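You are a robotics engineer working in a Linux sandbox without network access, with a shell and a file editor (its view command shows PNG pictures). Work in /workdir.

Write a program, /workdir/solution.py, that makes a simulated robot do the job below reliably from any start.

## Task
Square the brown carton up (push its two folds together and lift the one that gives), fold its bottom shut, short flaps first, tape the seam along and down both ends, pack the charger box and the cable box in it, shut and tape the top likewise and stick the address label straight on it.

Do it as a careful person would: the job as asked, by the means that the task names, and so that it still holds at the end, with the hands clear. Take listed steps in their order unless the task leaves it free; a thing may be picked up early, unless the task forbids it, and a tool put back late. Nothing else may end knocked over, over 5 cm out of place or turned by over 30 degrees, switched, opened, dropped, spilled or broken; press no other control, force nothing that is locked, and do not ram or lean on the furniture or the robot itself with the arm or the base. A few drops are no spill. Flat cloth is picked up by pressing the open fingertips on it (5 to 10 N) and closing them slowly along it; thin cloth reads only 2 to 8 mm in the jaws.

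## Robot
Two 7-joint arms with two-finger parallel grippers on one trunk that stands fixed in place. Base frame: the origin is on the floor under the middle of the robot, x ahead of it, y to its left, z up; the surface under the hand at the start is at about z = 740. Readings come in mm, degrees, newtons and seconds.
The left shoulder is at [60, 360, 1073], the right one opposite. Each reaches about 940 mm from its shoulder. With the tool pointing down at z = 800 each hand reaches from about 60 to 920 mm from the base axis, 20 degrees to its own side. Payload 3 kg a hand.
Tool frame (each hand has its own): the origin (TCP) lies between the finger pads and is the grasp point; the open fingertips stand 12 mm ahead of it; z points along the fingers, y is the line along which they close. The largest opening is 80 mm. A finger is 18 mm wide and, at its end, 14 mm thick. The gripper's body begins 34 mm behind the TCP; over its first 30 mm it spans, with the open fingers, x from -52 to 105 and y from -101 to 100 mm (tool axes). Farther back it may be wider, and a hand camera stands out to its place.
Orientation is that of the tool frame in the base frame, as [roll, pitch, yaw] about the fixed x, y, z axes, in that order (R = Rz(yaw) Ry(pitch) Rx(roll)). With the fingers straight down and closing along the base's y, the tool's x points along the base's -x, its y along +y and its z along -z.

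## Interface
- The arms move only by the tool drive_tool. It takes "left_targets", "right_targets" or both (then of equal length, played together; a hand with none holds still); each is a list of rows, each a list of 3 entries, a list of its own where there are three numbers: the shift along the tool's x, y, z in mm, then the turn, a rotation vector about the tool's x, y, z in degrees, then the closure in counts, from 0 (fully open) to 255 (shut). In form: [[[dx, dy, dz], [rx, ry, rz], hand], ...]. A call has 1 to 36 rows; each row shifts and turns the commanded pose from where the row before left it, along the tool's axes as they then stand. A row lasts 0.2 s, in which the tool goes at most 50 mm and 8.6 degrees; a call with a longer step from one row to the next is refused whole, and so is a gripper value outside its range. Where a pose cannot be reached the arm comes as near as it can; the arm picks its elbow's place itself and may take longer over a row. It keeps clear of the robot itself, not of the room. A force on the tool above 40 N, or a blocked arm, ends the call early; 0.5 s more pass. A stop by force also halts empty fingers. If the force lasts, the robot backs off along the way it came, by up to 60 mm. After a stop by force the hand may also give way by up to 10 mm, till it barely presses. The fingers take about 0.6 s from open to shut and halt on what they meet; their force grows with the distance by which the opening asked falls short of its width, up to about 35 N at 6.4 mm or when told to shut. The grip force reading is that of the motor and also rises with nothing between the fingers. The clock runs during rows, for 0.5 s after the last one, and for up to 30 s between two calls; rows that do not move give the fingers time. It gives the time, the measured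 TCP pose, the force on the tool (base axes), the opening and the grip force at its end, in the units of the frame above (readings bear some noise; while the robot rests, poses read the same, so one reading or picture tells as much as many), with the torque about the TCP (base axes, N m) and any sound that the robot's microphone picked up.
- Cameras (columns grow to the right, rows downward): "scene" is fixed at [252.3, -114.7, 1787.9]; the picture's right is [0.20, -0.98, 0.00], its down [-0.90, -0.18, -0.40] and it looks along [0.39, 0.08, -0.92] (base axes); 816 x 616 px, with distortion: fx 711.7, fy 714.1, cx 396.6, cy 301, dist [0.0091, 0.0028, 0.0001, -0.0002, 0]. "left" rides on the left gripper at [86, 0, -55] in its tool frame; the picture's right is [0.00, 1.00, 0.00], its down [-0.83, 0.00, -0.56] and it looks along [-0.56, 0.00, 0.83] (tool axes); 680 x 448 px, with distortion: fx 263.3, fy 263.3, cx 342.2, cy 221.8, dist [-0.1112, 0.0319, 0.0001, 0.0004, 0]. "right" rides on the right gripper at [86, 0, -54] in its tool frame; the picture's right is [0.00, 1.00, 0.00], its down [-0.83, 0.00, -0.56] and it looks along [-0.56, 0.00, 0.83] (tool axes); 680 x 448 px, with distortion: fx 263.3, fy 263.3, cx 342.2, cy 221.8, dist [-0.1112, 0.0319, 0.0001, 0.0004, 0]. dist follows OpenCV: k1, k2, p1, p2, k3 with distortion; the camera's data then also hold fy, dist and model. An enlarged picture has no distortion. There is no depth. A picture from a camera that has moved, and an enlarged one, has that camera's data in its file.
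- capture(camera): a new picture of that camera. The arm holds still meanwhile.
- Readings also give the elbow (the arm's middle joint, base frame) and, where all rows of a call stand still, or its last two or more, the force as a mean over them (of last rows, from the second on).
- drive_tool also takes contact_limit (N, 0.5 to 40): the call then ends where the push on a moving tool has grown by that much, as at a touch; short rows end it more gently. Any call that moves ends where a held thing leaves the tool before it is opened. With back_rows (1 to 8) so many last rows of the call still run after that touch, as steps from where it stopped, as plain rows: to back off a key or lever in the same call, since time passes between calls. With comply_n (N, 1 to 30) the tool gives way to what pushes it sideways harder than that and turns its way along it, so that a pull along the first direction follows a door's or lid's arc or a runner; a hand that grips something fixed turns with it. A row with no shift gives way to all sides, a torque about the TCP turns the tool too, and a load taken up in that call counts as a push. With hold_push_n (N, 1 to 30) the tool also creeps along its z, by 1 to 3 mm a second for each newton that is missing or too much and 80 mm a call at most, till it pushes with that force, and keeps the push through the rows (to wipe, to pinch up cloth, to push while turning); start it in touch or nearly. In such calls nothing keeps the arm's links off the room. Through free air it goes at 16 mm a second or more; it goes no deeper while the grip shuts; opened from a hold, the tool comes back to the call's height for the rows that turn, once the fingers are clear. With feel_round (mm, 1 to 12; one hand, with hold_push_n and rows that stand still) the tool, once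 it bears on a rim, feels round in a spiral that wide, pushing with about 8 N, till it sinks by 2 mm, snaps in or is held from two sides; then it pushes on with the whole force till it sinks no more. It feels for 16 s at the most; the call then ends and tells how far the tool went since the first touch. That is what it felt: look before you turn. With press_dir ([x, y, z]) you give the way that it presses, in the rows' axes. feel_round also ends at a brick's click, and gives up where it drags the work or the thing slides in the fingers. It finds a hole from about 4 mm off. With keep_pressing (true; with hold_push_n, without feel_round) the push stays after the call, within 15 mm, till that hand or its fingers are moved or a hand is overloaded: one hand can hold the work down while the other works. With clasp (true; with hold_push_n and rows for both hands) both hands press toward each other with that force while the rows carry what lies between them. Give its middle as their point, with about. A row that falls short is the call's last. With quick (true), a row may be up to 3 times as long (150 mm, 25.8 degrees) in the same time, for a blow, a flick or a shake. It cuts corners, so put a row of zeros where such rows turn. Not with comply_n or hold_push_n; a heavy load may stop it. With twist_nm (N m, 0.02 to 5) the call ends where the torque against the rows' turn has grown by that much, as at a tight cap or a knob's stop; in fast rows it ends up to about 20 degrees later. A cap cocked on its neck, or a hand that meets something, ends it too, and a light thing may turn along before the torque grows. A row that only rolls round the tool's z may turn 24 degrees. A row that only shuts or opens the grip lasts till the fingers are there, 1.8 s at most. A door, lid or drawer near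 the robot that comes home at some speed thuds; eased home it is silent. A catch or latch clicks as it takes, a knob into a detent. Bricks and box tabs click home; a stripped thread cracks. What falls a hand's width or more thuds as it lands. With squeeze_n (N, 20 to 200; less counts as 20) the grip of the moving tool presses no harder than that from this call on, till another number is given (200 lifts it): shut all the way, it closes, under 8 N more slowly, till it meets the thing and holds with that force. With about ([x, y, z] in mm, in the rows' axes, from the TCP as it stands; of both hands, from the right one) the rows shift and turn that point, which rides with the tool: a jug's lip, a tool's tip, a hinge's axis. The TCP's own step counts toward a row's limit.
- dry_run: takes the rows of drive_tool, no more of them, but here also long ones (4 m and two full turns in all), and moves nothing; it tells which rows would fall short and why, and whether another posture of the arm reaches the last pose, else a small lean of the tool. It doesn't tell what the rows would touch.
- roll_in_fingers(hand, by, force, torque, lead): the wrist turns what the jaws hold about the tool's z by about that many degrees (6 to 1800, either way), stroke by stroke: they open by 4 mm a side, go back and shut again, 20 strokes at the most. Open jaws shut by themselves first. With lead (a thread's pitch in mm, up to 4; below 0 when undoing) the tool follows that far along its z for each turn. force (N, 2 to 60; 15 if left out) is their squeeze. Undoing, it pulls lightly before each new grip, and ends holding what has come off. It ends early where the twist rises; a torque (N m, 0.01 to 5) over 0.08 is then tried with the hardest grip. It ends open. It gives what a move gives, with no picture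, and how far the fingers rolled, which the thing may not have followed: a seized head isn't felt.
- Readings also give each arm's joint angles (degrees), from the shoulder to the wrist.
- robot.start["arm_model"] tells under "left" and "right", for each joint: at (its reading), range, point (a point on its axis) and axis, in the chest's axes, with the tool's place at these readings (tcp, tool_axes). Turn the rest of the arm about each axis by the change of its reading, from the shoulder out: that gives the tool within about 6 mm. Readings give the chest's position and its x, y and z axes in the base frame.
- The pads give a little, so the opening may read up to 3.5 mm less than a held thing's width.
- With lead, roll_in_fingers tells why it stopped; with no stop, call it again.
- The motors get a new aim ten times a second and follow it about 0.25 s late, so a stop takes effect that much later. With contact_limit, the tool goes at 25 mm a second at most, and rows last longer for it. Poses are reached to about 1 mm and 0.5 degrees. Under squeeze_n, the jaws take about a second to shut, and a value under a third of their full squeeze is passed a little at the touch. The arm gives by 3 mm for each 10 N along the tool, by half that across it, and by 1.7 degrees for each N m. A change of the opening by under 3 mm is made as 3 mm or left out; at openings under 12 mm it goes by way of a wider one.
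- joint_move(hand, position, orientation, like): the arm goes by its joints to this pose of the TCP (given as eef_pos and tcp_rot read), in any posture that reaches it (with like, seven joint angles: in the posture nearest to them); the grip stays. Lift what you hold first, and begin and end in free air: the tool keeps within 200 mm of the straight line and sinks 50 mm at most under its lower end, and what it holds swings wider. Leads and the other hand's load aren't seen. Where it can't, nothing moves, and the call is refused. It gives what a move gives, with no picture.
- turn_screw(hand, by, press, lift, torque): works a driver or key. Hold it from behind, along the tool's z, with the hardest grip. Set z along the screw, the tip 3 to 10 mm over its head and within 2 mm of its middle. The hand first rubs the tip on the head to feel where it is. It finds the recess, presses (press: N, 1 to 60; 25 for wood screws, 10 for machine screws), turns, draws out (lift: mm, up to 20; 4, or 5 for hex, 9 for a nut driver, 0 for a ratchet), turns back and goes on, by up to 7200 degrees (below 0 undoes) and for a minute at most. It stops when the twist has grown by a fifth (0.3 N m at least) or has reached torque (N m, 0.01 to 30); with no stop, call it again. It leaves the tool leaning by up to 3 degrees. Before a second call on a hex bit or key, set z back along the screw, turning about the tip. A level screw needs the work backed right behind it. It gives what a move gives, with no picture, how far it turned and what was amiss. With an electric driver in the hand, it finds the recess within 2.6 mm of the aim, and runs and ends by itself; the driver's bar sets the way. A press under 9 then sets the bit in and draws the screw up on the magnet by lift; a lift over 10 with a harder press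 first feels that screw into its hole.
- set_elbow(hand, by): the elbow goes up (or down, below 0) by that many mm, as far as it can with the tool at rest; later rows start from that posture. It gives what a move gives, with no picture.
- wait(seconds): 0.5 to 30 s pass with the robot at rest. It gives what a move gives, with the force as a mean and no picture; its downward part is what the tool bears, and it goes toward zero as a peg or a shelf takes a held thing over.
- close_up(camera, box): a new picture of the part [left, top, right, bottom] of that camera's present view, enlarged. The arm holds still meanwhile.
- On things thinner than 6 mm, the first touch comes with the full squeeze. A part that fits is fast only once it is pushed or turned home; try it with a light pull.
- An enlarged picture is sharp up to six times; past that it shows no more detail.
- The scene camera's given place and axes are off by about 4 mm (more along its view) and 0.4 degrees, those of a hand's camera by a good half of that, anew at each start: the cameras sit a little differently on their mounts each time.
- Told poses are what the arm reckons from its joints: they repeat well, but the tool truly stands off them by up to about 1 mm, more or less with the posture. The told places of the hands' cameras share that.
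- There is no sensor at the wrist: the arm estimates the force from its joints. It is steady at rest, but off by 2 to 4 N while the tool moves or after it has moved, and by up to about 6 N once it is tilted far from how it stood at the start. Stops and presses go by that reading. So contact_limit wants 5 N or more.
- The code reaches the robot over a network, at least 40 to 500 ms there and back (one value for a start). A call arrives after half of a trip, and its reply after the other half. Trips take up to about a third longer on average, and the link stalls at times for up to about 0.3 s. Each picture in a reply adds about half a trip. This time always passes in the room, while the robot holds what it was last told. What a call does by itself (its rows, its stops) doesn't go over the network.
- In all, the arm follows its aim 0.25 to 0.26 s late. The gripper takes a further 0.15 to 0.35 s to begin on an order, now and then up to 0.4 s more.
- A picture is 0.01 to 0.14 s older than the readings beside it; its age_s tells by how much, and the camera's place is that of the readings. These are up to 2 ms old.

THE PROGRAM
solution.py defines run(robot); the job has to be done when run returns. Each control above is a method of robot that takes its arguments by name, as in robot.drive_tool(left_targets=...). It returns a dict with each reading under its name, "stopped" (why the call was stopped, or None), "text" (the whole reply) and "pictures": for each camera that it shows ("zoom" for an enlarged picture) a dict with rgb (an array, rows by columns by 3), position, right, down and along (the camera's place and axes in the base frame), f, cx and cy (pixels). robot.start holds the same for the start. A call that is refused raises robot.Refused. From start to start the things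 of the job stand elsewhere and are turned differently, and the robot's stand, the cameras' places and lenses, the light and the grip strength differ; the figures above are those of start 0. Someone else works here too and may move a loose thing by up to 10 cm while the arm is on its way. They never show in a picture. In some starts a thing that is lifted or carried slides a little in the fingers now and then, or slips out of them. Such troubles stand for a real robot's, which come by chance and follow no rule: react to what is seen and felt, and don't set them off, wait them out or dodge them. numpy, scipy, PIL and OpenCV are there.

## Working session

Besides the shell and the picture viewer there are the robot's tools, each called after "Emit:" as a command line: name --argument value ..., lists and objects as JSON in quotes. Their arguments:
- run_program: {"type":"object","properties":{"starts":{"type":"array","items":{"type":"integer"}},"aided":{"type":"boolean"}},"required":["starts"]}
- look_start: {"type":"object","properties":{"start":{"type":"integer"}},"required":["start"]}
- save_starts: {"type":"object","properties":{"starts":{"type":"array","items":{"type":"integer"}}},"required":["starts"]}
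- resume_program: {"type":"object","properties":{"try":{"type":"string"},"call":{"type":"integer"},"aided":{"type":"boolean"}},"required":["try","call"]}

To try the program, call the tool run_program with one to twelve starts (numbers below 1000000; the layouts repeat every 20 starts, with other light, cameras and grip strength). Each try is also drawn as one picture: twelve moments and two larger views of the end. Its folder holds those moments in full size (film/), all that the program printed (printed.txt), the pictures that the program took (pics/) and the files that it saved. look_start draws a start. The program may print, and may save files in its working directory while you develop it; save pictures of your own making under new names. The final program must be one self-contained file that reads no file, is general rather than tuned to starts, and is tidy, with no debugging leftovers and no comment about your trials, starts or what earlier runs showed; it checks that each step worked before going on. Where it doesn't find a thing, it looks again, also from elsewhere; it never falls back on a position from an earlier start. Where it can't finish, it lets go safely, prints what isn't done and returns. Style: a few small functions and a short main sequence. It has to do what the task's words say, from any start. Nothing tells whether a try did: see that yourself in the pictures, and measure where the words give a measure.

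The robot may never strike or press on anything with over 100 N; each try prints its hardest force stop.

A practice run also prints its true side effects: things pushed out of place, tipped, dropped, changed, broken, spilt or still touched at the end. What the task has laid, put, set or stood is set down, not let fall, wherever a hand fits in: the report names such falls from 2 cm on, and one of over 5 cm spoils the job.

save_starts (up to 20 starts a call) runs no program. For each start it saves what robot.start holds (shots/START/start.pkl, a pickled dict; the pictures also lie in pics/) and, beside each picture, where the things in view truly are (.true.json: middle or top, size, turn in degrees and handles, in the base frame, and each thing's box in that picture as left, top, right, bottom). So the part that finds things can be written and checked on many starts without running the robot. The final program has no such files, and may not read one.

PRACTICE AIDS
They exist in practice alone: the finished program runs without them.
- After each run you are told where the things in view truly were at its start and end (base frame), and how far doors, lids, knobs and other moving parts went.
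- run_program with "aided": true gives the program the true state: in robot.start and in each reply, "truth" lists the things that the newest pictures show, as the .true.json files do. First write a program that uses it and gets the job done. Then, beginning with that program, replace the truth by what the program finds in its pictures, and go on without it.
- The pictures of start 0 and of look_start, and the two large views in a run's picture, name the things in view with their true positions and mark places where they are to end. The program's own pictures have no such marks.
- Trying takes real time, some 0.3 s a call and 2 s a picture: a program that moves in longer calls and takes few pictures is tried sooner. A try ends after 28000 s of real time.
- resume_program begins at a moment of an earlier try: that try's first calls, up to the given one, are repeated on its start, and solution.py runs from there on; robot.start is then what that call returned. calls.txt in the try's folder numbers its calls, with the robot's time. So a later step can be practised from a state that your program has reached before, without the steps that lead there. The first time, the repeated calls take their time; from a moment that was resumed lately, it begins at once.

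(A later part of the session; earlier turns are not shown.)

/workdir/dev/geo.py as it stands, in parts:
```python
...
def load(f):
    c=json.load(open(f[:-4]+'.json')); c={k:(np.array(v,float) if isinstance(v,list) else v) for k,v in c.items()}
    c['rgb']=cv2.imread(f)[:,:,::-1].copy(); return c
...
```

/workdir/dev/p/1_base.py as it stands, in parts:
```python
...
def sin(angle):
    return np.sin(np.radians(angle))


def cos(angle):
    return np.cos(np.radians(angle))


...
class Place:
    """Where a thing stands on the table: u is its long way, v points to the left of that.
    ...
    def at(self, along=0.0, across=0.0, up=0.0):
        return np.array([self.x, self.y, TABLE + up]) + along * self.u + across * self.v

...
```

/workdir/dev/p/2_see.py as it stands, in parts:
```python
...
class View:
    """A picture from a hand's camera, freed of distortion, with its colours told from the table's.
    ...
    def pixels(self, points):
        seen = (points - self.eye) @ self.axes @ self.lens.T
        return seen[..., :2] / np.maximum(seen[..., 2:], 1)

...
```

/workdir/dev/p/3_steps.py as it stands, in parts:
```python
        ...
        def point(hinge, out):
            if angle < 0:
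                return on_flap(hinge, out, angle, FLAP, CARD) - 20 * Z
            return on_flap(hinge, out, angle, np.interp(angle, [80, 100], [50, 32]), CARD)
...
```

```bash
cd /workdir/dev; cat p/5_dev.py; cat p/x3.py; cat build.sh res.sh lg.sh ed.py
```

```text
# ---- DEV
import pickle, sys, traceback
LOG = open('log.txt', 'w')
def log(*a): print(*a, file=LOG, flush=True)
def num(arms): return arms.robot._n - 1 + BASE
TRUTH = {}
def track(arms, r):
    for t in r.get('truth') or []:
        if isinstance(t, dict) and t.get('name') in ('charger box', 'cable box', 'red tape gun', 'address label', 'brown carton') and 'centre' in t:
            p = np.array(t['centre']); old = TRUTH.get(t['name'])
            if old is None or np.linalg.norm(p - old[0]) > (3 if 'carton' in t['name'] else 12) or abs(wrap(t.get('yaw', 0) - old[1])) > (2 if 'carton' in t['name'] else 8):
                log('   truth', t['name'], p.round().tolist(), t.get('yaw'), {k: v for k, v in t.items() if k in ('tilt',)} or ''); TRUTH[t['name']] = p, t.get('yaw', 0)
def snap(arms, hand, close=False):
    r = arms.robot.capture(camera=hand); picture = r['pictures'][hand]; track(arms, r)
    arms.shot = dict(pic=picture, offset=arms.pose(hand)[1] @ arms.camera_offset[hand], truth=r.get('truth'), tone=arms.table_tone[hand] if close else None)
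    if not close: pickle.dump(arms.shot, open(f'look_{num(arms):03d}.pkl', 'wb'))
    view = View(picture, arms.shot['offset'], arms.shot['tone']); arms.table_tone[hand] = view.tone; view.shot = arms.shot
    return view
def confirm(arms, hands, kind, place, middle=0.0):
    views = [snap(arms, hand, close=True) for hand in hands]
    nearby = [place.moved(far * heading(way)) for far in (30, 60, 90) for way in range(0, 360, 30)]
    here, *elsewhere = (sum(view.support(kind, spot, middle) for view in views) for spot in [place] + nearby)
    who = [f.name for f in traceback.extract_stack() if f.name not in ('close_in', 'confirm', 'grip_gun')][-1]
    pickle.dump(dict(shots=[v.shot for v in views], kind=kind, place=(place.x, place.y, place.yaw, *place.shape), middle=middle, who=who), open(f'conf_{num(arms):03d}.pkl', 'wb'))
    log(f'?{num(arms)} confirm {who} {kind} {here} {max(elsewhere)} ratio {here / max(1, *elsewhere):.2f}')
    if here <= (0.9 if KINDS[kind][0] == 'card' else 0.7) * max(0, *elsewhere):
        raise Hitch(f'the "{kind}" thing is no longer where it was')
LIMIT = 0.7
def _match(self, kind, place, middle=0.0):
    drawn = self.draw(place, outline(kind, place, middle)) > 127
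    return max(((drawn & (blob > 0)).sum() / (drawn | (blob > 0)).sum() for blob in self.blobs(KINDS[kind][0])), default=0)
def look(arms, hand, kind, guess, middle=0.0, farther=0.0, side=0):
    _, up, distance, slant = KINDS[kind]
    with suppress(OutOfReach):
        arms.fly(**{hand: view_pose(hand, guess.at(up=up + middle), distance + farther, slant, side)})
    v = snap(arms, hand); p = v.find(kind, guess, middle) or (v.gun_on_edge() if kind == 'gun' else None); n = num(arms)
    pickle.dump(dict(arms.shot, kind=kind, shape=guess.shape, yaw=guess.yaw, middle=middle, found=p and (p.x, p.y, p.yaw, *p.shape)), open(f'look_{n:03d}.pkl', 'wb'))
    log(f"@{n} t{arms.reply['clock']:.0f} {hand[0]} {kind}", 'NONE' if not p else ','.join(f'{a:.0f}' for a in (p.x, p.y, wrap(p.yaw), *p.shape)) + f' iou {_match(v, kind, p, middle):.2f}')
    return p
def logged(f, name):
    def g(*a, **k):
        r = f(*a, **k); log(' ', name, *[x for x in a if isinstance(x, str)], '->', np.round(r, 2) if isinstance(r, float) else r); return r
    return g
View.has_inside = logged(View.has_inside, 'inside')
tape_gaps, raise_gun, bear_down, Arms.lower = logged(tape_gaps, 'gaps'), logged(raise_gun, 'sag'), logged(bear_down, 'bear'), logged(Arms.lower, 'lower')
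_cal = calibrate
def calibrate(arms, hand, flat):
    _cal(arms, hand, flat); log('  cal', hand, arms.camera_offset[hand].round(1))
_withdraw = Arms.withdraw
def withdraw(self):
    e = sys.exc_info()[1]
    log('HITCH', [f'{s.name}:{s.lineno}' for s in traceback.extract_tb(e.__traceback__)][1:4] if e else '', e); _withdraw(self)
Arms.withdraw = withdraw
_drive = Arms.drive
def drive(self, rows, order):
    try:
        return _drive(self, rows, order)
    finally:
        f = [s for s in traceback.extract_stack() if s.name not in ('drive', 'move', 'both', 'fly', 'jaws', 'home', 'roll', 'g', 'lower', 'hold', 'close_in')][-1]
        r = self.reply
        print(f"#{num(self)} t{r['clock']:.0f} {f.name}:{f.lineno}", *[f"{h[0].upper()}{np.round(r[h + '_eef_pos']).astype(int).tolist()} F{np.round(r[h + '_force']).astype(int).tolist()} T{np.round(r[h + '_torque'], 1).tolist()} o{r[h + '_opening']:.1f} g{r[h + '_grip_force']:.0f} q{np.round(r[h + '_joint angles']).astype(int).tolist()}".replace(', ', ',') for h in (HANDS if f.name == 'lay_tape' else rows)],
              *[l for l in r['text'].split('\n') if l.startswith(('heard', 'stopped')) or 'short by' in l], file=LOG, flush=True)
        track(self, r)
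Arms.drive = drive
BASE, STATE, STOP = 0, None, 99
def run(robot):
    arms, first, seen = Arms(robot), 0, {}
    if STATE:
        import base64
        first, seen, aim, arms.gap, arms.camera_offset, extra = pickle.loads(base64.b64decode(STATE))
        seen = {k: Place(*v) for k, v in seen.items()}; arms.aim.update(aim)
        arms.table_tone = extra.get('tone') or {h: snap(arms, h).tone for h in HANDS}
        if extra.get('withdraw'): _withdraw(arms)
    track(arms, robot.start)
    for i, (name, step, *details) in list(enumerate(JOB))[first:STOP + 1]:
        pickle.dump((i, {k: (p.x, p.y, p.yaw, *p.shape) for k, p in seen.items()}, arms.aim, arms.gap, arms.camera_offset, {'tone': arms.table_tone}), open(f'state_{num(arms):03d}.pkl', 'wb'))
        log(f'== {i} {name} @{num(arms)}')
        if i == STOP: break
        if not attempt(arms, step, seen, *details):
            log('GAVE UP', name); print('GAVE UP', name); return
    log('DONE'); print('DONE')


# ---- drop practice
class Dropped(Exception): pass
real_lay = lay_tape
def drop_lay(arms, carton, middle, sag):
    top, end = middle + TOP_UP - 0.5, 103; low = top - 45
    def P(pose, off): return shifted(roller_pose(carton, top, *pose), -off * carton.v)
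    out = [arms.aim['right'], P((30, low, 0, 40), 330), P((30, low, 0, 114), 300), P((end, 48, 0, 114, 18), 140), P((end, 48, 0, 114, 18), 0)]
    back = [P((-end, 57, 180, 55, 20), 0), P((-end, 15, 180, 82, 26), 125), P((30, low, 0, 70), 300), shifted(gun_rising(70), 45 * Z)]
    way, f = PLAN.pop(0)
    path = out if way == 'out' else back
    if way == 'back':
        arms.move(right=[out[1], back[2], back[1], back[0]], step=40, turn=6)
    i = int(f); a, b = path[i], path[i + 1]
    p = (a[0] + (b[0] - a[0]) * (f - i), a[1] @ spin(turn_between(a[1], b[1]), f - i))
    arms.move(right=path[1:i + 1] + [p], step=40, turn=6)
    try: arms.jaws('right', 80)
    except Hitch as e: log('stop', e)
    r = arms.reply = arms.robot.wait(seconds=2)
    log('DROP', way, round(f, 2))
    raise Dropped
def gun_truth(arms, tag):
    r = arms.robot.capture(camera='scene')
    log(tag, [(t['centre'], t['yaw'], t['tilt']) for t in r.get('truth') or [] if t.get('name') == 'red tape gun'], 't', round(arms.reply['clock']))
def recover_only(arms, seen, middle):
    if 'gun rest' in seen: recover_gun(arms, seen, middle)
def drops(arms, seen, middle):
    global lay_tape
    rng = np.random.default_rng(int(abs(arms.robot.start['left_eef_pos'][0]) * 10) + SEED)
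    PLAN[:] = [('out', rng.uniform(*r)) for r in ((2.6, 4), (1.3, 2.6))] + [('back', rng.uniform(*r)) for r in ((1, 2), (1.5, 3))] + [('out', rng.uniform(0.3, 4))]
    rng.shuffle(order := list(range(5))); PLAN[:] = [PLAN[i] for i in order][:NDROP]
    lay_tape = drop_lay
    while PLAN:
        try: attempt(arms, shut_and_tape, seen, middle); break
        except Dropped: pass
        _withdraw(arms); gun_truth(arms, 'FELL')
        ok = attempt(arms, recover_only, seen, middle); gun_truth(arms, f'RECOVERED {ok}')
        if not ok: raise SystemExit
    lay_tape = real_lay
PLAN, SEED, NDROP = [], 0, 4
JOB[9:] = [('drops', drops, BOTTOM_UP), JOB[9]]
#!/bin/bash
# build.sh [main file] [dev file]
cd /workdir/dev/p
cat 5_dev.py 6_peek.py > 7_all.py
cat 1_base.py 2_see.py 3_steps.py ${1:-4_main.py} ${2-7_all.py} > /workdir/solution.py
python -m py_compile /workdir/solution.py && wc -l /workdir/solution.py
#!/bin/bash
# res.sh TRYNUMBER CALL [STOP]
/workdir/dev/build.sh
f=$(ls /workdir/runs/$1*/state_$(printf %03d $2).pkl)
echo "BASE, STOP, STATE = $2, ${3:-99}, '$(base64 -w0 $f)'" >> /workdir/solution.py
#!/bin/bash
sed -E 's/ T\[[^]]*\]//g; s/ o[0-9.]+ g[0-9]+//g; s/ q\[[^]]*\]//g' "$@"
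B,T,S,M,V=['/workdir/dev/p/'+f for f in ('1_base.py','2_truth.py','3_steps.py','4_main.py','2_see.py')]
def sub(f,a,b,n=1):
    s=open(f).read(); assert a in s,(f,a); assert n==0 or s.count(a)==1,('many',a); open(f,'w').write(s.replace(a,b))
def func(f,name,new):
    import re
    s=open(f).read(); m=re.search(r'^def '+name+r'\(.*?(?=^\S|\Z)',s.replace('def '+name+'(','def '+name+'(',1),re.S|re.M) if 0 else None
    i=s.index('\ndef '+name+'(')+1; j=i+1
    while True:
        j=s.find('\n',j)+1
        if j==0 or j>=len(s): j=len(s); break
        if s[j] not in ' \n': break
    open(f,'w').write(s[:i]+(new.strip('\n')+'\n\n\n' if new.strip() else '')+s[j:])
```

```bash
cd /workdir; ls runs | tail -30; ./dev/lg.sh runs/067_start231/log.txt | sed -n '/pack_box/,$p' | head -120
```

```text
062_start202
063_start202
064_start202
064_start203
064_start209
064_start210
064_start211
064_start212
064_start213
064_start214
065_start215
065_start216
065_start217
065_start218
065_start219
065_start221
065_start224
065_start231
066_start215
066_start216
067_start215
067_start220
067_start221
067_start222
067_start223
067_start225
067_start226
067_start227
067_start228
067_start231
#244 t592 pack_box:684 L[457,243,1017] F[3,1,0]
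#245 t594 set_box_down:609 L[513,-49,1007] F[2,-1,0]
#246 t596 set_box_down:610 L[514,-49,836] F[2,0,2]
#247 t597 set_box_down:610 L[514,-49,808] F[2,1,2]
  lower left -> 0.0
#248 t599 set_box_down:612 L[514,-49,807] F[2,1,1]
#249 t601 set_box_down:613 L[513,-48,1006] F[1,1,1]
  inside charger -> True
== 15 packing the cable box @250
#251 t604 look:1346 L[446,-48,1203] F[2,0,0]
@252 t604 l open 504,-46,79,-43,-24 iou 0.98
  inside cable -> False
#254 t610 look:1346 L[546,242,969] F[1,-1,1]
@255 t610 l cable 550,243,180,0 iou 0.96
#256 t612 pick_box:596 L[572,242,866] F[1,1,1]
#257 t614 pick_box:597 L[572,242,816] F[2,0,0]
#258 t617 pick_box:597 L[572,242,766] F[2,-1,3]
  lower left -> 0.0
?259 confirm pick_box cable 38405 20360 ratio 1.89
#260 t619 pick_box:600 L[572,242,766] F[2,-1,2]
#261 t620 pick_box:604 L[571,242,855] F[2,0,0]
#262 t622 pack_box:684 L[572,243,1006] F[2,1,0]
#263 t623 set_box_down:609 L[545,114,1008] F[2,0,1] heard: thud stopped in row 4 (left hand): the held thing left the tool; the commanded pose is now the measured one
HITCH ['pack_box:685', 'set_box_down:609', 'fly:226'] stopped in row 4 (left hand): the held thing left the tool; the commanded pose is now the measured one
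#265 t627 back_off:270 R[430,-380,1120] F[0,-2,2]
#266 t628 back_off:272 R[430,-380,1130] F[0,-2,1]
#267 t629 withdraw:265 R[430,-380,1120] F[-1,-1,3]
#268 t631 back_off:270 L[545,114,1008] F[2,-1,1]
#269 t632 back_off:272 L[545,114,1020] F[3,-1,0]
#270 t634 withdraw:265 L[430,330,1120] F[3,0,0]
#271 t637 look:1346 L[447,-45,1205] F[2,-2,0]
@272 t637 l open 504,-44,79,-42,-27 iou 0.95
  inside cable -> False
#274 t643 look:1346 L[545,242,970] F[1,0,1]
@275 t643 l cable 530,154,175,0 iou 0.99
#276 t646 look:1346 L[525,155,970] F[2,-1,0]
@277 t646 l cable 531,157,175,0 iou 0.96
#278 t651 pick_box:596 L[554,155,868] F[2,1,6]
#279 t652 pick_box:597 L[553,154,817] F[1,2,3]
#280 t655 pick_box:597 L[552,154,767] F[1,0,4]
  lower left -> 0.0
?281 confirm pick_box cable 37313 18388 ratio 2.03
#282 t657 pick_box:600 L[553,155,767] F[2,0,4]
#283 t659 pick_box:604 L[552,155,857] F[2,-1,0]
#284 t660 pack_box:684 L[552,155,1007] F[1,0,1]
#285 t662 set_box_down:609 L[513,-46,1011] F[1,2,0]
#286 t664 set_box_down:610 L[513,-46,842] F[2,-1,0]
#287 t666 set_box_down:610 L[514,-46,812] F[2,-2,2]
  lower left -> 0.0
#288 t668 set_box_down:612 L[513,-46,812] F[2,-1,2]
#289 t670 set_box_down:613 L[514,-46,1012] F[1,-1,1]
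  inside cable -> True
== 16 folding the short top flaps @290
#291 t672 look:1346 L[446,-44,1204] F[4,-1,0]
@292 t672 l open 497,-83,79,-42,-37 iou 0.94
#293 t678 fold_short_flaps:903 L[526,82,964] F[1,-2,2] R[466,-247,965] F[0,-2,2]
#294 t682 fold_short_flaps:904 L[527,81,875] F[2,1,3] R[466,-247,876] F[-1,-2,3]
?296 confirm fold_short_flaps open 78829 61661 ratio 1.28
#297 t687 fold_short_flaps:905 L[506,-31,857] F[2,0,1] R[490,-135,872] F[0,-1,4] stopped in row 17 (right hand): the force on the tool passed its limit at 44 N (the readings are from after the stop); the commanded pose is now the measured one
HITCH ['fold_short_flaps:905', 'both:232', 'move:191'] stopped in row 17 (right hand): the force on the tool passed its limit at 44 N (the readings are from after the stop); the commanded pose is now the measured one
#299 t691 back_off:270 R[490,-135,872] F[-1,-1,3]
#300 t693 back_off:272 R[489,-134,1021] F[0,-2,3]
#301 t696 withdraw:265 R[430,-380,1120] F[1,-2,2]
#302 t698 back_off:270 L[506,-32,858] F[2,1,1]
#303 t700 back_off:272 L[506,-32,1020] F[2,-1,0]
#304 t704 withdraw:265 L[430,330,1120] F[1,-2,0]
#305 t706 look:1346 L[439,-83,1204] F[2,-1,0]
@306 t706 l open 515,-5,79,-41,-24 iou 0.95
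#307 t710 look:1346 L[458,-6,1205] F[1,-2,2]
@308 t710 l open 515,-4,79,-41,-29 iou 0.94
#309 t717 fold_short_flaps:903 L[545,152,972] F[1,-1,0] R[484,-160,972] F[-1,-3,3]
#310 t721 fold_short_flaps:904 L[545,152,883] F[1,0,1] R[484,-160,883] F[0,-1,4]
?312 confirm fold_short_flaps open 97100 79233 ratio 1.23
#313 t725 fold_short_flaps:905 L[525,52,855] F[3,0,0] R[506,-59,872] F[0,-2,4] stopped in row 16 (right hand): the force on the tool passed its limit at 48 N (the readings are from after the stop); the commanded pose is now the measured one
HITCH ['fold_short_flaps:905', 'both:232', 'move:191'] stopped in row 16 (right hand): the force on the tool passed its limit at 48 N (the readings are from after the stop); the commanded pose is now the measured one
#315 t729 back_off:270 R[506,-59,872] F[0,-2,3]
#316 t731 back_off:272 R[506,-59,1020] F[1,-2,4]
#317 t734 withdraw:265 R[429,-379,1121] F[0,-2,3]
#318 t736 back_off:270 L[525,52,855] F[2,-1,0]
#319 t738 back_off:272 L[525,52,1020] F[2,1,1]
#320 t742 withdraw:265 L[429,330,1119] F[2,-1,2]
#322 t746 look:1346 L[458,-3,1205] F[2,1,0]
@323 t746 l open 533,71,79,-41,-24 iou 0.94
#324 t751 look:1346 L[476,71,1205] F[2,-1,0]
@325 t751 l open 533,72,79,-41,-28 iou 0.94
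#326 t756 fold_short_flaps:903 L[564,228,973] F[3,0,2] R[502,-83,974] F[0,-3,4]
#327 t761 fold_short_flaps:904 L[564,227,884] F[1,0,1] R[502,-84,884] F[0,0,6]
?329 confirm fold_short_flaps open 101495 83850 ratio 1.21
#330 t766 fold_short_flaps:905 L[544,129,852] F[2,1,1] R[524,16,872] F[-2,-3,8] stopped in row 17 (right hand): the force on the tool passed its limit at 50 N (the readings are from after the stop); the commanded pose is now the measured one
HITCH ['fold_short_flaps:905', 'both:232', 'move:191'] stopped in row 17 (right hand): the force on the tool passed its limit at 50 N (the readings are from after the stop); the commanded pose is now the measured one
#332 t770 back_off:270 R[525,16,872] F[1,-2,4]
#333 t772 back_off:272 R[525,16,1020] F[0,-2,3]
#334 t775 withdraw:265 R[430,-378,1123] F[1,-2,2]
#336 t778 back_off:270 L[545,129,852] F[1,1,1]
#337 t781 back_off:272 L[544,128,1021] F[1,0,0]
#338 t784 withdraw:265 L[430,330,1120] F[2,-1,1]
#340 t788 look:1346 L[476,71,1204] F[1,0,0]
@341 t788 l open 553,146,79,-41,-25 iou 0.94
#342 t792 look:1346 L[496,145,1204] F[0,0,1]
@343 t792 l open 553,147,79,-41,-29 iou 0.93
#344 t798 fold_short_flaps:903 L[584,303,973] F[3,1,2] R[523,-11,973] F[0,-1,3]
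#345 t803 fold_short_flaps:904 L[584,303,883] F[2,0,3] R[523,-10,882] F[0,0,3]
?347 confirm fold_short_flaps open 102177 87140 ratio 1.17
#348 t808 fold_short_flaps:905 L[564,204,852] F[4,0,1] R[545,92,873] F[1,-2,5] stopped in row 17 (right hand): the force on the tool passed its limit at 45 N (the readings are from after the stop); the commanded pose is now the measured one
HITCH ['fold_short_flaps:905', 'both:232', 'move:191'] stopped in row 17 (right hand): the force on the tool passed its limit at 45 N (the readings are from after the stop); the commanded pose is now the measured one
#350 t812 back_off:270 R[544,91,873] F[2,-3,2]
#351 t814 back_off:272 R[544,92,1013] F[2,-2,3] right hand out of reach, approached as far as the arm can: row 8 (row 8: the arm would meet the other arm; short by 7.0 mm and 0.0 degrees)
#352 t817 withdraw:265 R[430,-379,1120] F[1,-2,2]
#353 t819 back_off:270 L[566,204,852] F[0,1,-1]
#354 t822 back_off:272 L[565,205,1020] F[3,0,0]
#355 t825 withdraw:265 L[430,330,1120] F[2,-1,1]
#356 t827 look:1346 L[497,147,1204] F[2,0,1]
@357 t827 l open 569,223,79,-42,-25 iou 0.94
#358 t833 look:1346 L[513,222,1204] F[2,0,1]
@359 t833 l open 568,224,79,-41,-29 iou 0.93
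#360 t840 fold_short_flaps:903 L[600,380,974] F[2,-1,3] R[538,66,973] F[0,-3,4]
#361 t844 fold_short_flaps:904 L[600,382,884] F[3,-1,2] R[537,68,883] F[0,-1,4]
?363 confirm fold_short_flaps open 89249 77099 ratio 1.16
#364 t850 fold_short_flaps:905 L[580,285,849] F[2,-1,0] R[561,168,873] F[1,-3,6] stopped in row 17 (right hand): the force on the tool passed its limit at 48 N (the readings are from after the stop); the commanded pose is now the measured one
HITCH ['fold_short_flaps:905', 'both:232', 'move:191'] stopped in row 17 (right hand): the force on the tool passed its limit at 48 N (the readings are from after the stop); the commanded pose is now the measured one
```

```bash
cd /workdir; python - <<'E'
import json,glob,numpy as np
for s in range(20):
    f=glob.glob(f'shots/{s}/*scene*.true.json')+glob.glob(f'shots/{s}/pics/*scene*.true.json')
    if not f: print(s,'none'); continue
    T=json.load(open(f[0]))
    T=T if isinstance(T,list) else T.get('things',T)
    out=[]
    for t in T:
        if t['name'] in('red tape gun',):
            c=np.array(t['centre']);a=np.radians(t['yaw']);u=np.array([np.cos(a),np.sin(a)]);v=np.array([-u[1],u[0]])
            pts=[c[:2]+p*u+q*v for p,q in ((-153,-5),(-153,-27),(40,62),(80,50),(0,50),(150,-62),(140,-20))]
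            out.append((t['name'],c.round().tolist(),round(t['yaw']),'maxy',round(max(p[1] for p in pts))))
        elif 'box' in t['name'] or 'feeder' in t['name']: out.append((t['name'][:6],np.round(t['centre'][:2]).tolist()))
    print(s,out)
E
cat dev/t31.py dev/t32.py dev/t24.py
```

```text
0 [('charge', [569.0, 279.0]), ('cable ', [619.0, 157.0]), ('red tape gun', [570.0, -416.0, 769.0], 28, 'maxy', -334)]
1 [('charge', [653.0, 101.0]), ('cable ', [710.0, 241.0]), ('red tape gun', [645.0, -484.0, 769.0], 7, 'maxy', -418)]
2 [('charge', [693.0, -116.0]), ('cable ', [649.0, 62.0]), ('label ', [801.0, 74.0])]
3 [('charge', [616.0, 23.0]), ('cable ', [456.0, 166.0])]
4 [('charge', [738.0, -102.0]), ('cable ', [573.0, 122.0]), ('red tape gun', [579.0, -603.0, 769.0], 37, 'maxy', -515), ('label ', [834.0, 83.0])]
5 [('charge', [717.0, 146.0]), ('cable ', [605.0, 235.0]), ('label ', [881.0, 242.0]), ('red tape gun', [686.0, -416.0, 769.0], 21, 'maxy', -341)]
6 [('charge', [702.0, -45.0]), ('cable ', [649.0, 147.0]), ('label ', [823.0, 154.0])]
7 [('charge', [544.0, -63.0]), ('cable ', [656.0, 88.0])]
8 [('charge', [671.0, 39.0]), ('cable ', [580.0, 174.0]), ('label ', [828.0, 161.0]), ('red tape gun', [639.0, -507.0, 769.0], 30, 'maxy', -424)]
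9 [('charge', [603.0, 125.0]), ('cable ', [490.0, 240.0])]
10 [('charge', [675.0, 171.0]), ('cable ', [578.0, 282.0])]
11 [('charge', [524.0, 29.0]), ('cable ', [668.0, -18.0]), ('red tape gun', [684.0, -622.0, 769.0], -9, 'maxy', -567), ('label ', [723.0, 149.0])]
12 [('charge', [635.0, -15.0]), ('cable ', [591.0, 129.0]), ('label ', [824.0, 36.0]), ('red tape gun', [528.0, -566.0, 769.0], 17, 'maxy', -495)]
13 [('charge', [599.0, 78.0]), ('cable ', [597.0, 228.0])]
14 [('charge', [671.0, 66.0]), ('cable ', [504.0, 129.0]), ('label ', [830.0, 151.0])]
15 [('charge', [636.0, -27.0]), ('cable ', [625.0, 155.0]), ('label ', [773.0, 163.0])]
16 [('charge', [678.0, -17.0]), ('cable ', [555.0, 198.0])]
17 [('charge', [745.0, 94.0]), ('cable ', [757.0, 239.0]), ('red tape gun', [692.0, -442.0, 769.0], 16, 'maxy', -371)]
18 [('charge', [480.0, 192.0]), ('cable ', [508.0, 335.0])]
19 [('charge', [685.0, 84.0]), ('cable ', [565.0, 226.0]), ('label ', [866.0, 141.0]), ('red tape gun', [828.0, -489.0, 769.0], -1, 'maxy', -428)]
from vtest import *
src=open(P+'2_see.py').read().replace("        if least > 0.3:\n","        self.m=[least]\n        if least > 0.5:\n").replace("        if least > 0.1:\n","        self.m.append(least)\n        if least > 0.5:\n")
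exec(src,G); View=G['View']
for f in sorted(sum([glob.glob(f'/workdir/runs/{r}*/look_*.pkl') for r in sys.argv[1:]],[])):
    d=pickle.load(open(f,'rb'))
    if d.get('kind')!='gun' or (d['found'] and d['found'][3]==0): continue
    v=View(d['pic'],d['offset']); p=v.find('gun',Place(0,0,d['yaw']))
    t=[t for t in d.get('truth') or [] if isinstance(t,dict) and t.get('name')=='red tape gun']
    print(f[14:-4], d['found'] and np.round(d['found']), '->', p and np.round([p.x,p.y,wrap(p.yaw),*p.shape]), np.round(v.m,2), t and (np.round(t[0]['centre']),t[0].get('yaw')))
from vtest import *
src=open(P+'2_see.py').read().replace("        if least > 0.3:\n","        self.m=[least]\n        if least > 0.5:\n").replace("        if least > 0.1:\n","        self.m.append(least)\n        if least > 0.5:\n")
exec(src,G); View=G['View']; ims=[]
for f in sys.argv[1:]:
    r,n=f.split(':'); d=pickle.load(open(glob.glob(f'/workdir/runs/{r}*/look_{int(n):03d}.pkl')[0],'rb')); v=View(d['pic'],d['offset']); p=v.find('gun',Place(0,0,d['yaw']))
    print(f,[f'{x:.3f}' for x in v.m],np.round([p.x,p.y,p.yaw,*p.shape]),v.eye.round())
    im=overlay(d['pic'],v,[(p,'gun',0)]); c=v.pixels(p.at(0,0,30)).astype(int); x,y=np.clip(c[0]-130,0,420),np.clip(c[1]-100,0,82)
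    ims.append(cv2.resize(im[y:y+200,x:x+260],None,fx=2,fy=2,interpolation=cv2.INTER_CUBIC))
ims+=[0*ims[0]]*(-len(ims)%3)
cv2.imwrite('/workdir/pics/m.png',np.vstack([np.hstack(ims[i:i+3]) for i in range(0,len(ims),3)]))
from vtest import *
from multiprocessing import Pool
def one(f):
    d=pickle.load(open(f,'rb')); v=View(d['pic'],d['offset'])
    return ' '.join([f[14:-4],*[k+':'+(','.join(f'{a:.0f}' for a in (p.x,p.y,wrap(p.yaw),*p.shape)) if (p:=v.find(k)) else '-') for k in sys.argv[2].split(',')]])
with Pool(2) as P: print('\n'.join(P.map(one,sorted(glob.glob(f'/workdir/runs/{sys.argv[1]}*/look_00[23].pkl')))))
```

```bash
cd /workdir/dev; ./lg.sh ../runs/067_start225/log.txt | grep ' gun ' | head; python t31.py 059 067 2>/dev/null | grep -v None | cut -c1-150 | head -50
```

```text
@152 t384 r gun 686,-414,22,0 iou 0.95
?156 confirm take_gun gun 38746 24061 ratio 1.61
@176 t443 r gun 792,-205,100,90 iou 0.13
@178 t447 r gun 790,-203,102,90 iou 0.09
HITCH ['shut_and_tape:1187', 'recover_gun:1106', 'bring:740'] the tape gun is not in the jaws
@190 t475 r gun 791,-206,100,90 iou 0.13
@192 t479 r gun 791,-204,101,90 iou 0.10
HITCH ['shut_and_tape:1187', 'recover_gun:1106', 'bring:740'] the tape gun is not in the jaws
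@204 t507 r gun 792,-205,100,90 iou 0.13
@206 t511 r gun 790,-203,102,90 iou 0.10
059_start113/look_248 [ 415. -270.  173.   90.] -> [ 636. -321.  -10.  180.] [0.3 0.3] []
059_start113/look_263 [ 417. -267.  172.   90.] -> [ 648. -329.  -15.  180.] [0.3 0.3] (array([ 463., -278.,  789.]), 172.0)
059_start113/look_454 [ 386. -393.  129.  180.] -> [ 386. -393.  129.  180.] [0. 0.] []
059_start113/look_456 [ 386. -393.  128.  180.] -> [ 386. -393.  128.  180.] [0.1 0.1] (array([ 386., -392.,  767.]), 129.0)
059_start113/look_466 [ 545. -410.   37.  180.] -> [ 545. -410.   37.  180.] [0. 0.] (array([ 548., -410.,  767.]), 38.0)
059_start113/look_476 [ 544. -410.   -1.  180.] -> [ 544. -410.   -1.  180.] [0. 0.] (array([ 547., -411.,  767.]), 0.0)
059_start114/look_144 [ 662. -216. -172.   90.] -> [ 896. -210.    3.  180.] [0.3 0.3] []
059_start114/look_158 [ 661. -220. -171.   90.] -> [ 900. -199.    9.  180.] [0.2 0.2] (array([ 706., -215.,  789.]), -173.0)
059_start114/look_366 [ 367. -224.  173.   90.] -> [ 586. -276.  -12.  180.] [0.3 0.3] []
059_start114/look_380 [ 368. -220.  171.   90.] -> [ 604. -278.  -11.  180.] [0.3 0.3] (array([ 415., -233.,  789.]), 171.0)
059_start115/look_161 [ 841. -123.  175.   90.] -> [ 943. -130.  160.    0.] [0.3 0.3] (array([ 832., -129.,  815.]), 167.0)
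059_start115/look_163 [1082. -248.  -53.   90.] -> [ 961. -140.  159.    0.] [0.3 0.3] (array([ 832., -129.,  815.]), 167.0)
059_start115/look_165 [1022. -195.  -43.   90.] -> [ 915. -109.  167.    0.] [0.3 0.3] (array([ 832., -129.,  815.]), 167.0)
059_start115/look_179 [ 842. -123.  176.   90.] -> [ 943. -129.  160.    0.] [0.3 0.3] (array([ 832., -129.,  815.]), 167.0)
059_start115/look_181 [1083. -247.  -52.   90.] -> [ 961. -140.  159.    0.] [0.3 0.3] (array([ 832., -129.,  815.]), 167.0)
059_start115/look_183 [1022. -195.  -43.   90.] -> [ 916. -109.  167.    0.] [0.3 0.3] (array([ 832., -129.,  815.]), 167.0)
059_start115/look_197 [ 841. -123.  175.   90.] -> [ 942. -130.  160.    0.] [0.3 0.3] (array([ 832., -129.,  815.]), 167.0)
059_start115/look_199 [1084. -247.  -51.   90.] -> [ 961. -141.  158.    0.] [0.3 0.3] (array([ 832., -129.,  815.]), 167.0)
059_start115/look_201 [1022. -195.  -43.   90.] -> [ 915. -110.  167.    0.] [0.3 0.3] (array([ 832., -129.,  815.]), 167.0)
059_start115/look_216 [ 842. -124.  175.   90.] -> [ 943. -130.  160.    0.] [0.3 0.3] (array([ 832., -129.,  815.]), 167.0)
059_start115/look_218 [1083. -247.  -52.   90.] -> [ 962. -141.  158.    0.] [0.3 0.3] (array([ 832., -129.,  815.]), 167.0)
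059_start115/look_220 [1023. -195.  -43.   90.] -> [ 916. -110.  167.    0.] [0.3 0.3] (array([ 832., -129.,  815.]), 167.0)
059_start115/look_227 [ 805. -127. -172.   90.] -> [ 924. -110.  167.    0.] [0.3 0.3] (array([ 832., -129.,  815.]), 167.0)
059_start115/look_229 [ 806. -127. -172.   90.] -> [ 924. -111.  167.    0.] [0.3 0.3] (array([ 832., -129.,  815.]), 167.0)
059_start127/look_201 [ 589. -237.  176.   90.] -> [ 815. -281.  -11.  180.] [0.3 0.3] []
059_start127/look_215 [ 590. -239.  176.   90.] -> [ 828. -277.   -7.  180.] [0.3 0.3] (array([ 637., -245.,  789.]), 175.0)
059_start127/look_302 [ 651. -271.  175.   90.] -> [ 882. -317.  -10.  180.] [0.3 0.3] []
059_start127/look_316 [ 649. -271.  175.   90.] -> [ 886. -314.   -8.  180.] [0.3 0.3] (array([ 696., -279.,  789.]), 175.0)
059_start127/look_502 [ 523. -238. -179.   90.] -> [ 749. -261.   -6.  180.] [0.3 0.2] []
059_start127/look_517 [ 525. -241. -178.   90.] -> [ 767. -252.    1.  180.] [0.3 0.3] (array([ 572., -242.,  789.]), -179.0)
059_start129/look_158 [ 657. -123.  175.   90.] -> [ 919. -145.  -14.    0.] [0.1 0.1] []
059_start129/look_162 [ 808. -126.  167.   90.] -> [ 915. -148.  153.    0.] [0.3 0.3] (array([ 810., -131.,  815.]), 165.0)
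059_start129/look_164 [ 886. -241. -137.   90.] -> [ 938. -147.  156.    0.] [0.3 0.3] (array([ 810., -131.,  815.]), 165.0)
059_start129/look_176 [ 658. -124.  175.   90.] -> [ 919. -141.  -12.    0.] [0.1 0.1] []
059_start129/look_180 [ 808. -126.  167.   90.] -> [ 915. -148.  153.    0.] [0.3 0.3] (array([ 810., -131.,  815.]), 165.0)
059_start129/look_182 [ 886. -241. -137.   90.] -> [ 938. -146.  156.    0.] [0.3 0.3] (array([ 810., -131.,  815.]), 165.0)
059_start129/look_194 [ 658. -122.  175.   90.] -> [ 920. -140.  -12.    0.] [0.1 0.1] []
059_start129/look_198 [ 807. -125.  168.   90.] -> [ 915. -146.  154.    0.] [0.3 0.3] (array([ 810., -131.,  815.]), 165.0)
059_start129/look_200 [ 886. -241. -137.   90.] -> [ 937. -147.  156.    0.] [0.3 0.3] (array([ 810., -131.,  815.]), 165.0)
059_start129/look_212 [ 659. -124.  175.   90.] -> [ 920. -137.  -11.    0.] [0.1 0.1] []
059_start129/look_216 [ 808. -126.  167.   90.] -> [ 916. -148.  153.    0.] [0.3 0.3] (array([ 810., -131.,  815.]), 165.0)
059_start129/look_218 [ 886. -241. -137.   90.] -> [ 938. -146.  156.    0.] [0.3 0.3] (array([ 810., -131.,  815.]), 165.0)
059_start129/look_230 [ 658. -122.  175.   90.] -> [ 919. -142.  -12.    0.] [0.1 0.1] []
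059_start129/look_234 [ 807. -125.  169.   90.] -> [ 915. -145.  155.    0.] [0.3 0.3] (array([ 810., -131.,  815.]), 165.0)
059_start129/look_236 [ 886. -241. -137.   90.] -> [ 936. -147.  156.    0.] [0.3 0.3] (array([ 810., -131.,  815.]), 165.0)
059_start131/look_146 [ 615. -230.  174.   90.] -> [ 841. -279.  -12.  180.] [0.3 0.3] []
059_start131/look_160 [ 615. -232.  175.   90.] -> [ 852. -277.   -9.  180.] [0.3 0.3] (array([ 661., -239.,  789.]), 175.0)
059_start131/look_248 [ 602. -275.  171.   90.] -> [ 824. -335.  -14.  180.] [0.3 0.3] []
059_start131/look_266 [ 602. -274.  171.   90.] -> [ 838. -330.   -9.  180.] [0.3 0.3] (array([ 648., -285.,  789.]), 171.0)
059_start131/look_355 [ 565. -536.  -19.   90.] -> [ 366. -449.  159.  180.] [0.2 0.2] []
```

```bash
cd /workdir/dev; python t32.py 067_start225:176 067_start225:178 059_start131:369 059_start113:456 059_start113:466 059_start113:476; grep -n "def overlay" -A14 vtest.py
```

```text
067_start225:176 ['0.219', '0.218'] [ 847. -451.  -66.  180.] [ 433. -276. 1319.]
067_start225:178 ['0.138', '0.138'] [ 809. -266.  111.  180.] [ 602. -202. 1097.]
059_start131:369 ['0.009', '0.009'] [ 476. -437.  -20.  180.] [ 361. -435. 1127.]
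059_start113:456 ['0.084', '0.083'] [ 386. -393.  128.  180.] [ 262. -392. 1130.]
059_start113:466 ['0.008', '0.008'] [ 545. -410.   37.  180.] [ 422. -409. 1129.]
059_start113:476 ['0.010', '0.010'] [ 544. -410.   -1.  180.] [ 422. -409. 1129.]
16:def overlay(pic,v,items):
17-    im=cv2.undistort(pic['rgb'],v.lens,pic['dist'])[:FINGER_ROW,:,::-1].copy()
18-    for p,kind,mid in items:
19-        d=v.draw(p,outline(kind,p,mid)); cv2.drawContours(im,cv2.findContours((d>128).astype('u1'),cv2.RETR_LIST,cv2.CHAIN_APPROX_NONE)[0],-1,(0,255,0),1)
20-    return im
21-if __name__=='__main__':
22-    for n in range(20):
23-        T=truth(n); s=f'{n:2d}'
24-        for cam in ('left','right'):
25-            v=View(load(glob.glob(f'/workdir/shots/{n}/pics/*_{cam}.png')[0])); s+=' |'
26-            for k,t in T.items():
27-                pts=v.pixels(t.at()+np.vstack(outline(k,(),0))@np.array([t.u,t.v,Z]))
28-                if (pts<0).any() or pts[:,0].max()>680 or pts[:,1].max()>295: continue
29-                p=v.find(k)
30-                s+=f' {k[:3]} '+('NONE' if p is None else f'{p.x-t.x:.1f},{p.y-t.y:.1f},{wrap(p.yaw-t.yaw,360 if k=="gun" else 180):.1f}')+f'({100*v.misfit:.0f})'
```

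View /workdir/pics/m.png

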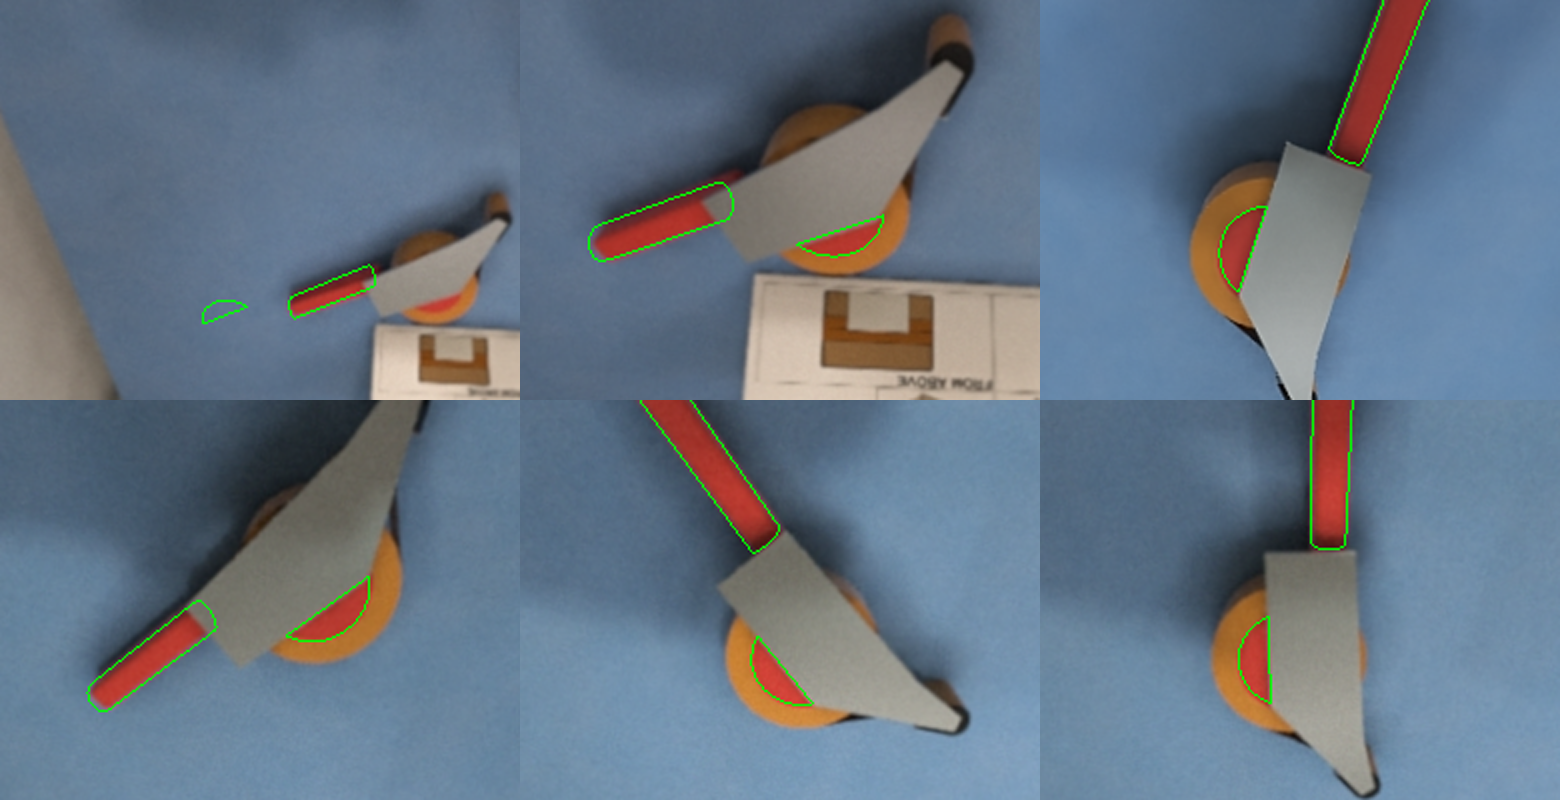

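```bash
cd /workdir/dev; cat > t33.py <<'E'
from vtest import *
def load2(f):
    r,n=f.split(':'); d=pickle.load(open(glob.glob(f'/workdir/runs/{r}*/look_{int(n):03d}.pkl')[0],'rb')); return d,View(d['pic'],d['offset'])
for f,pl,org,pts in (('059_start113:476',(544,-410,-1),(1040,400),[(1264,552),(1356,550),(1362,715),(1372,785),(1357,793),(1270,705)]),
   ('059_start113:466',(545,-410,37),(520,400),[(717,586),(784,531),(885,662),(960,712),(953,731),(815,706)]),
   ('059_start113:456',(386,-393,128),(0,400),[(243,667),(191,612),(330,465),(400,400),(410,410),(372,572)]),
   ('067_start225:178',(809,-266,111),(520,0),[(747,262),(703,203),(860,122),(950,61),(965,76),(886,213)])):
    d,v=load2(f); p=Place(*pl); c=v.pixels(p.at(0,0,30)).astype(int); x,y=np.clip(c[0]-130,0,420),np.clip(c[1]-100,0,82)
    for z in (54,58):
        print(f,z,[tuple(np.round([(q:=v.point(((a-org[0])/2+x,(b-org[1])/2+y),z)-p.at())@p.u,q@p.v]).astype(int).tolist()) for a,b in pts])
E
python t33.py
```

```text
059_start113:476 54 [(-38, -24), (-40, 33), (77, 46), (143, 60), (151, 48), (70, -22)]
059_start113:476 58 [(-39, -23), (-41, 33), (75, 46), (140, 59), (148, 48), (68, -21)]
059_start113:466 54 [(-39, -22), (-40, 32), (71, 37), (138, 61), (150, 49), (70, -22)]
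059_start113:466 58 [(-40, -20), (-41, 33), (69, 38), (136, 61), (147, 50), (68, -21)]
059_start113:456 54 [(-33, -23), (-35, 29), (85, 44), (131, 47), (133, 40), (72, -22)]
059_start113:456 58 [(-32, -21), (-34, 30), (85, 45), (131, 48), (133, 40), (72, -20)]
067_start225:178 54 [(-37, -24), (-39, 30), (79, 44), (137, 58), (143, 47), (72, -21)]
067_start225:178 58 [(-35, -21), (-37, 32), (80, 45), (137, 59), (143, 49), (73, -18)]
```

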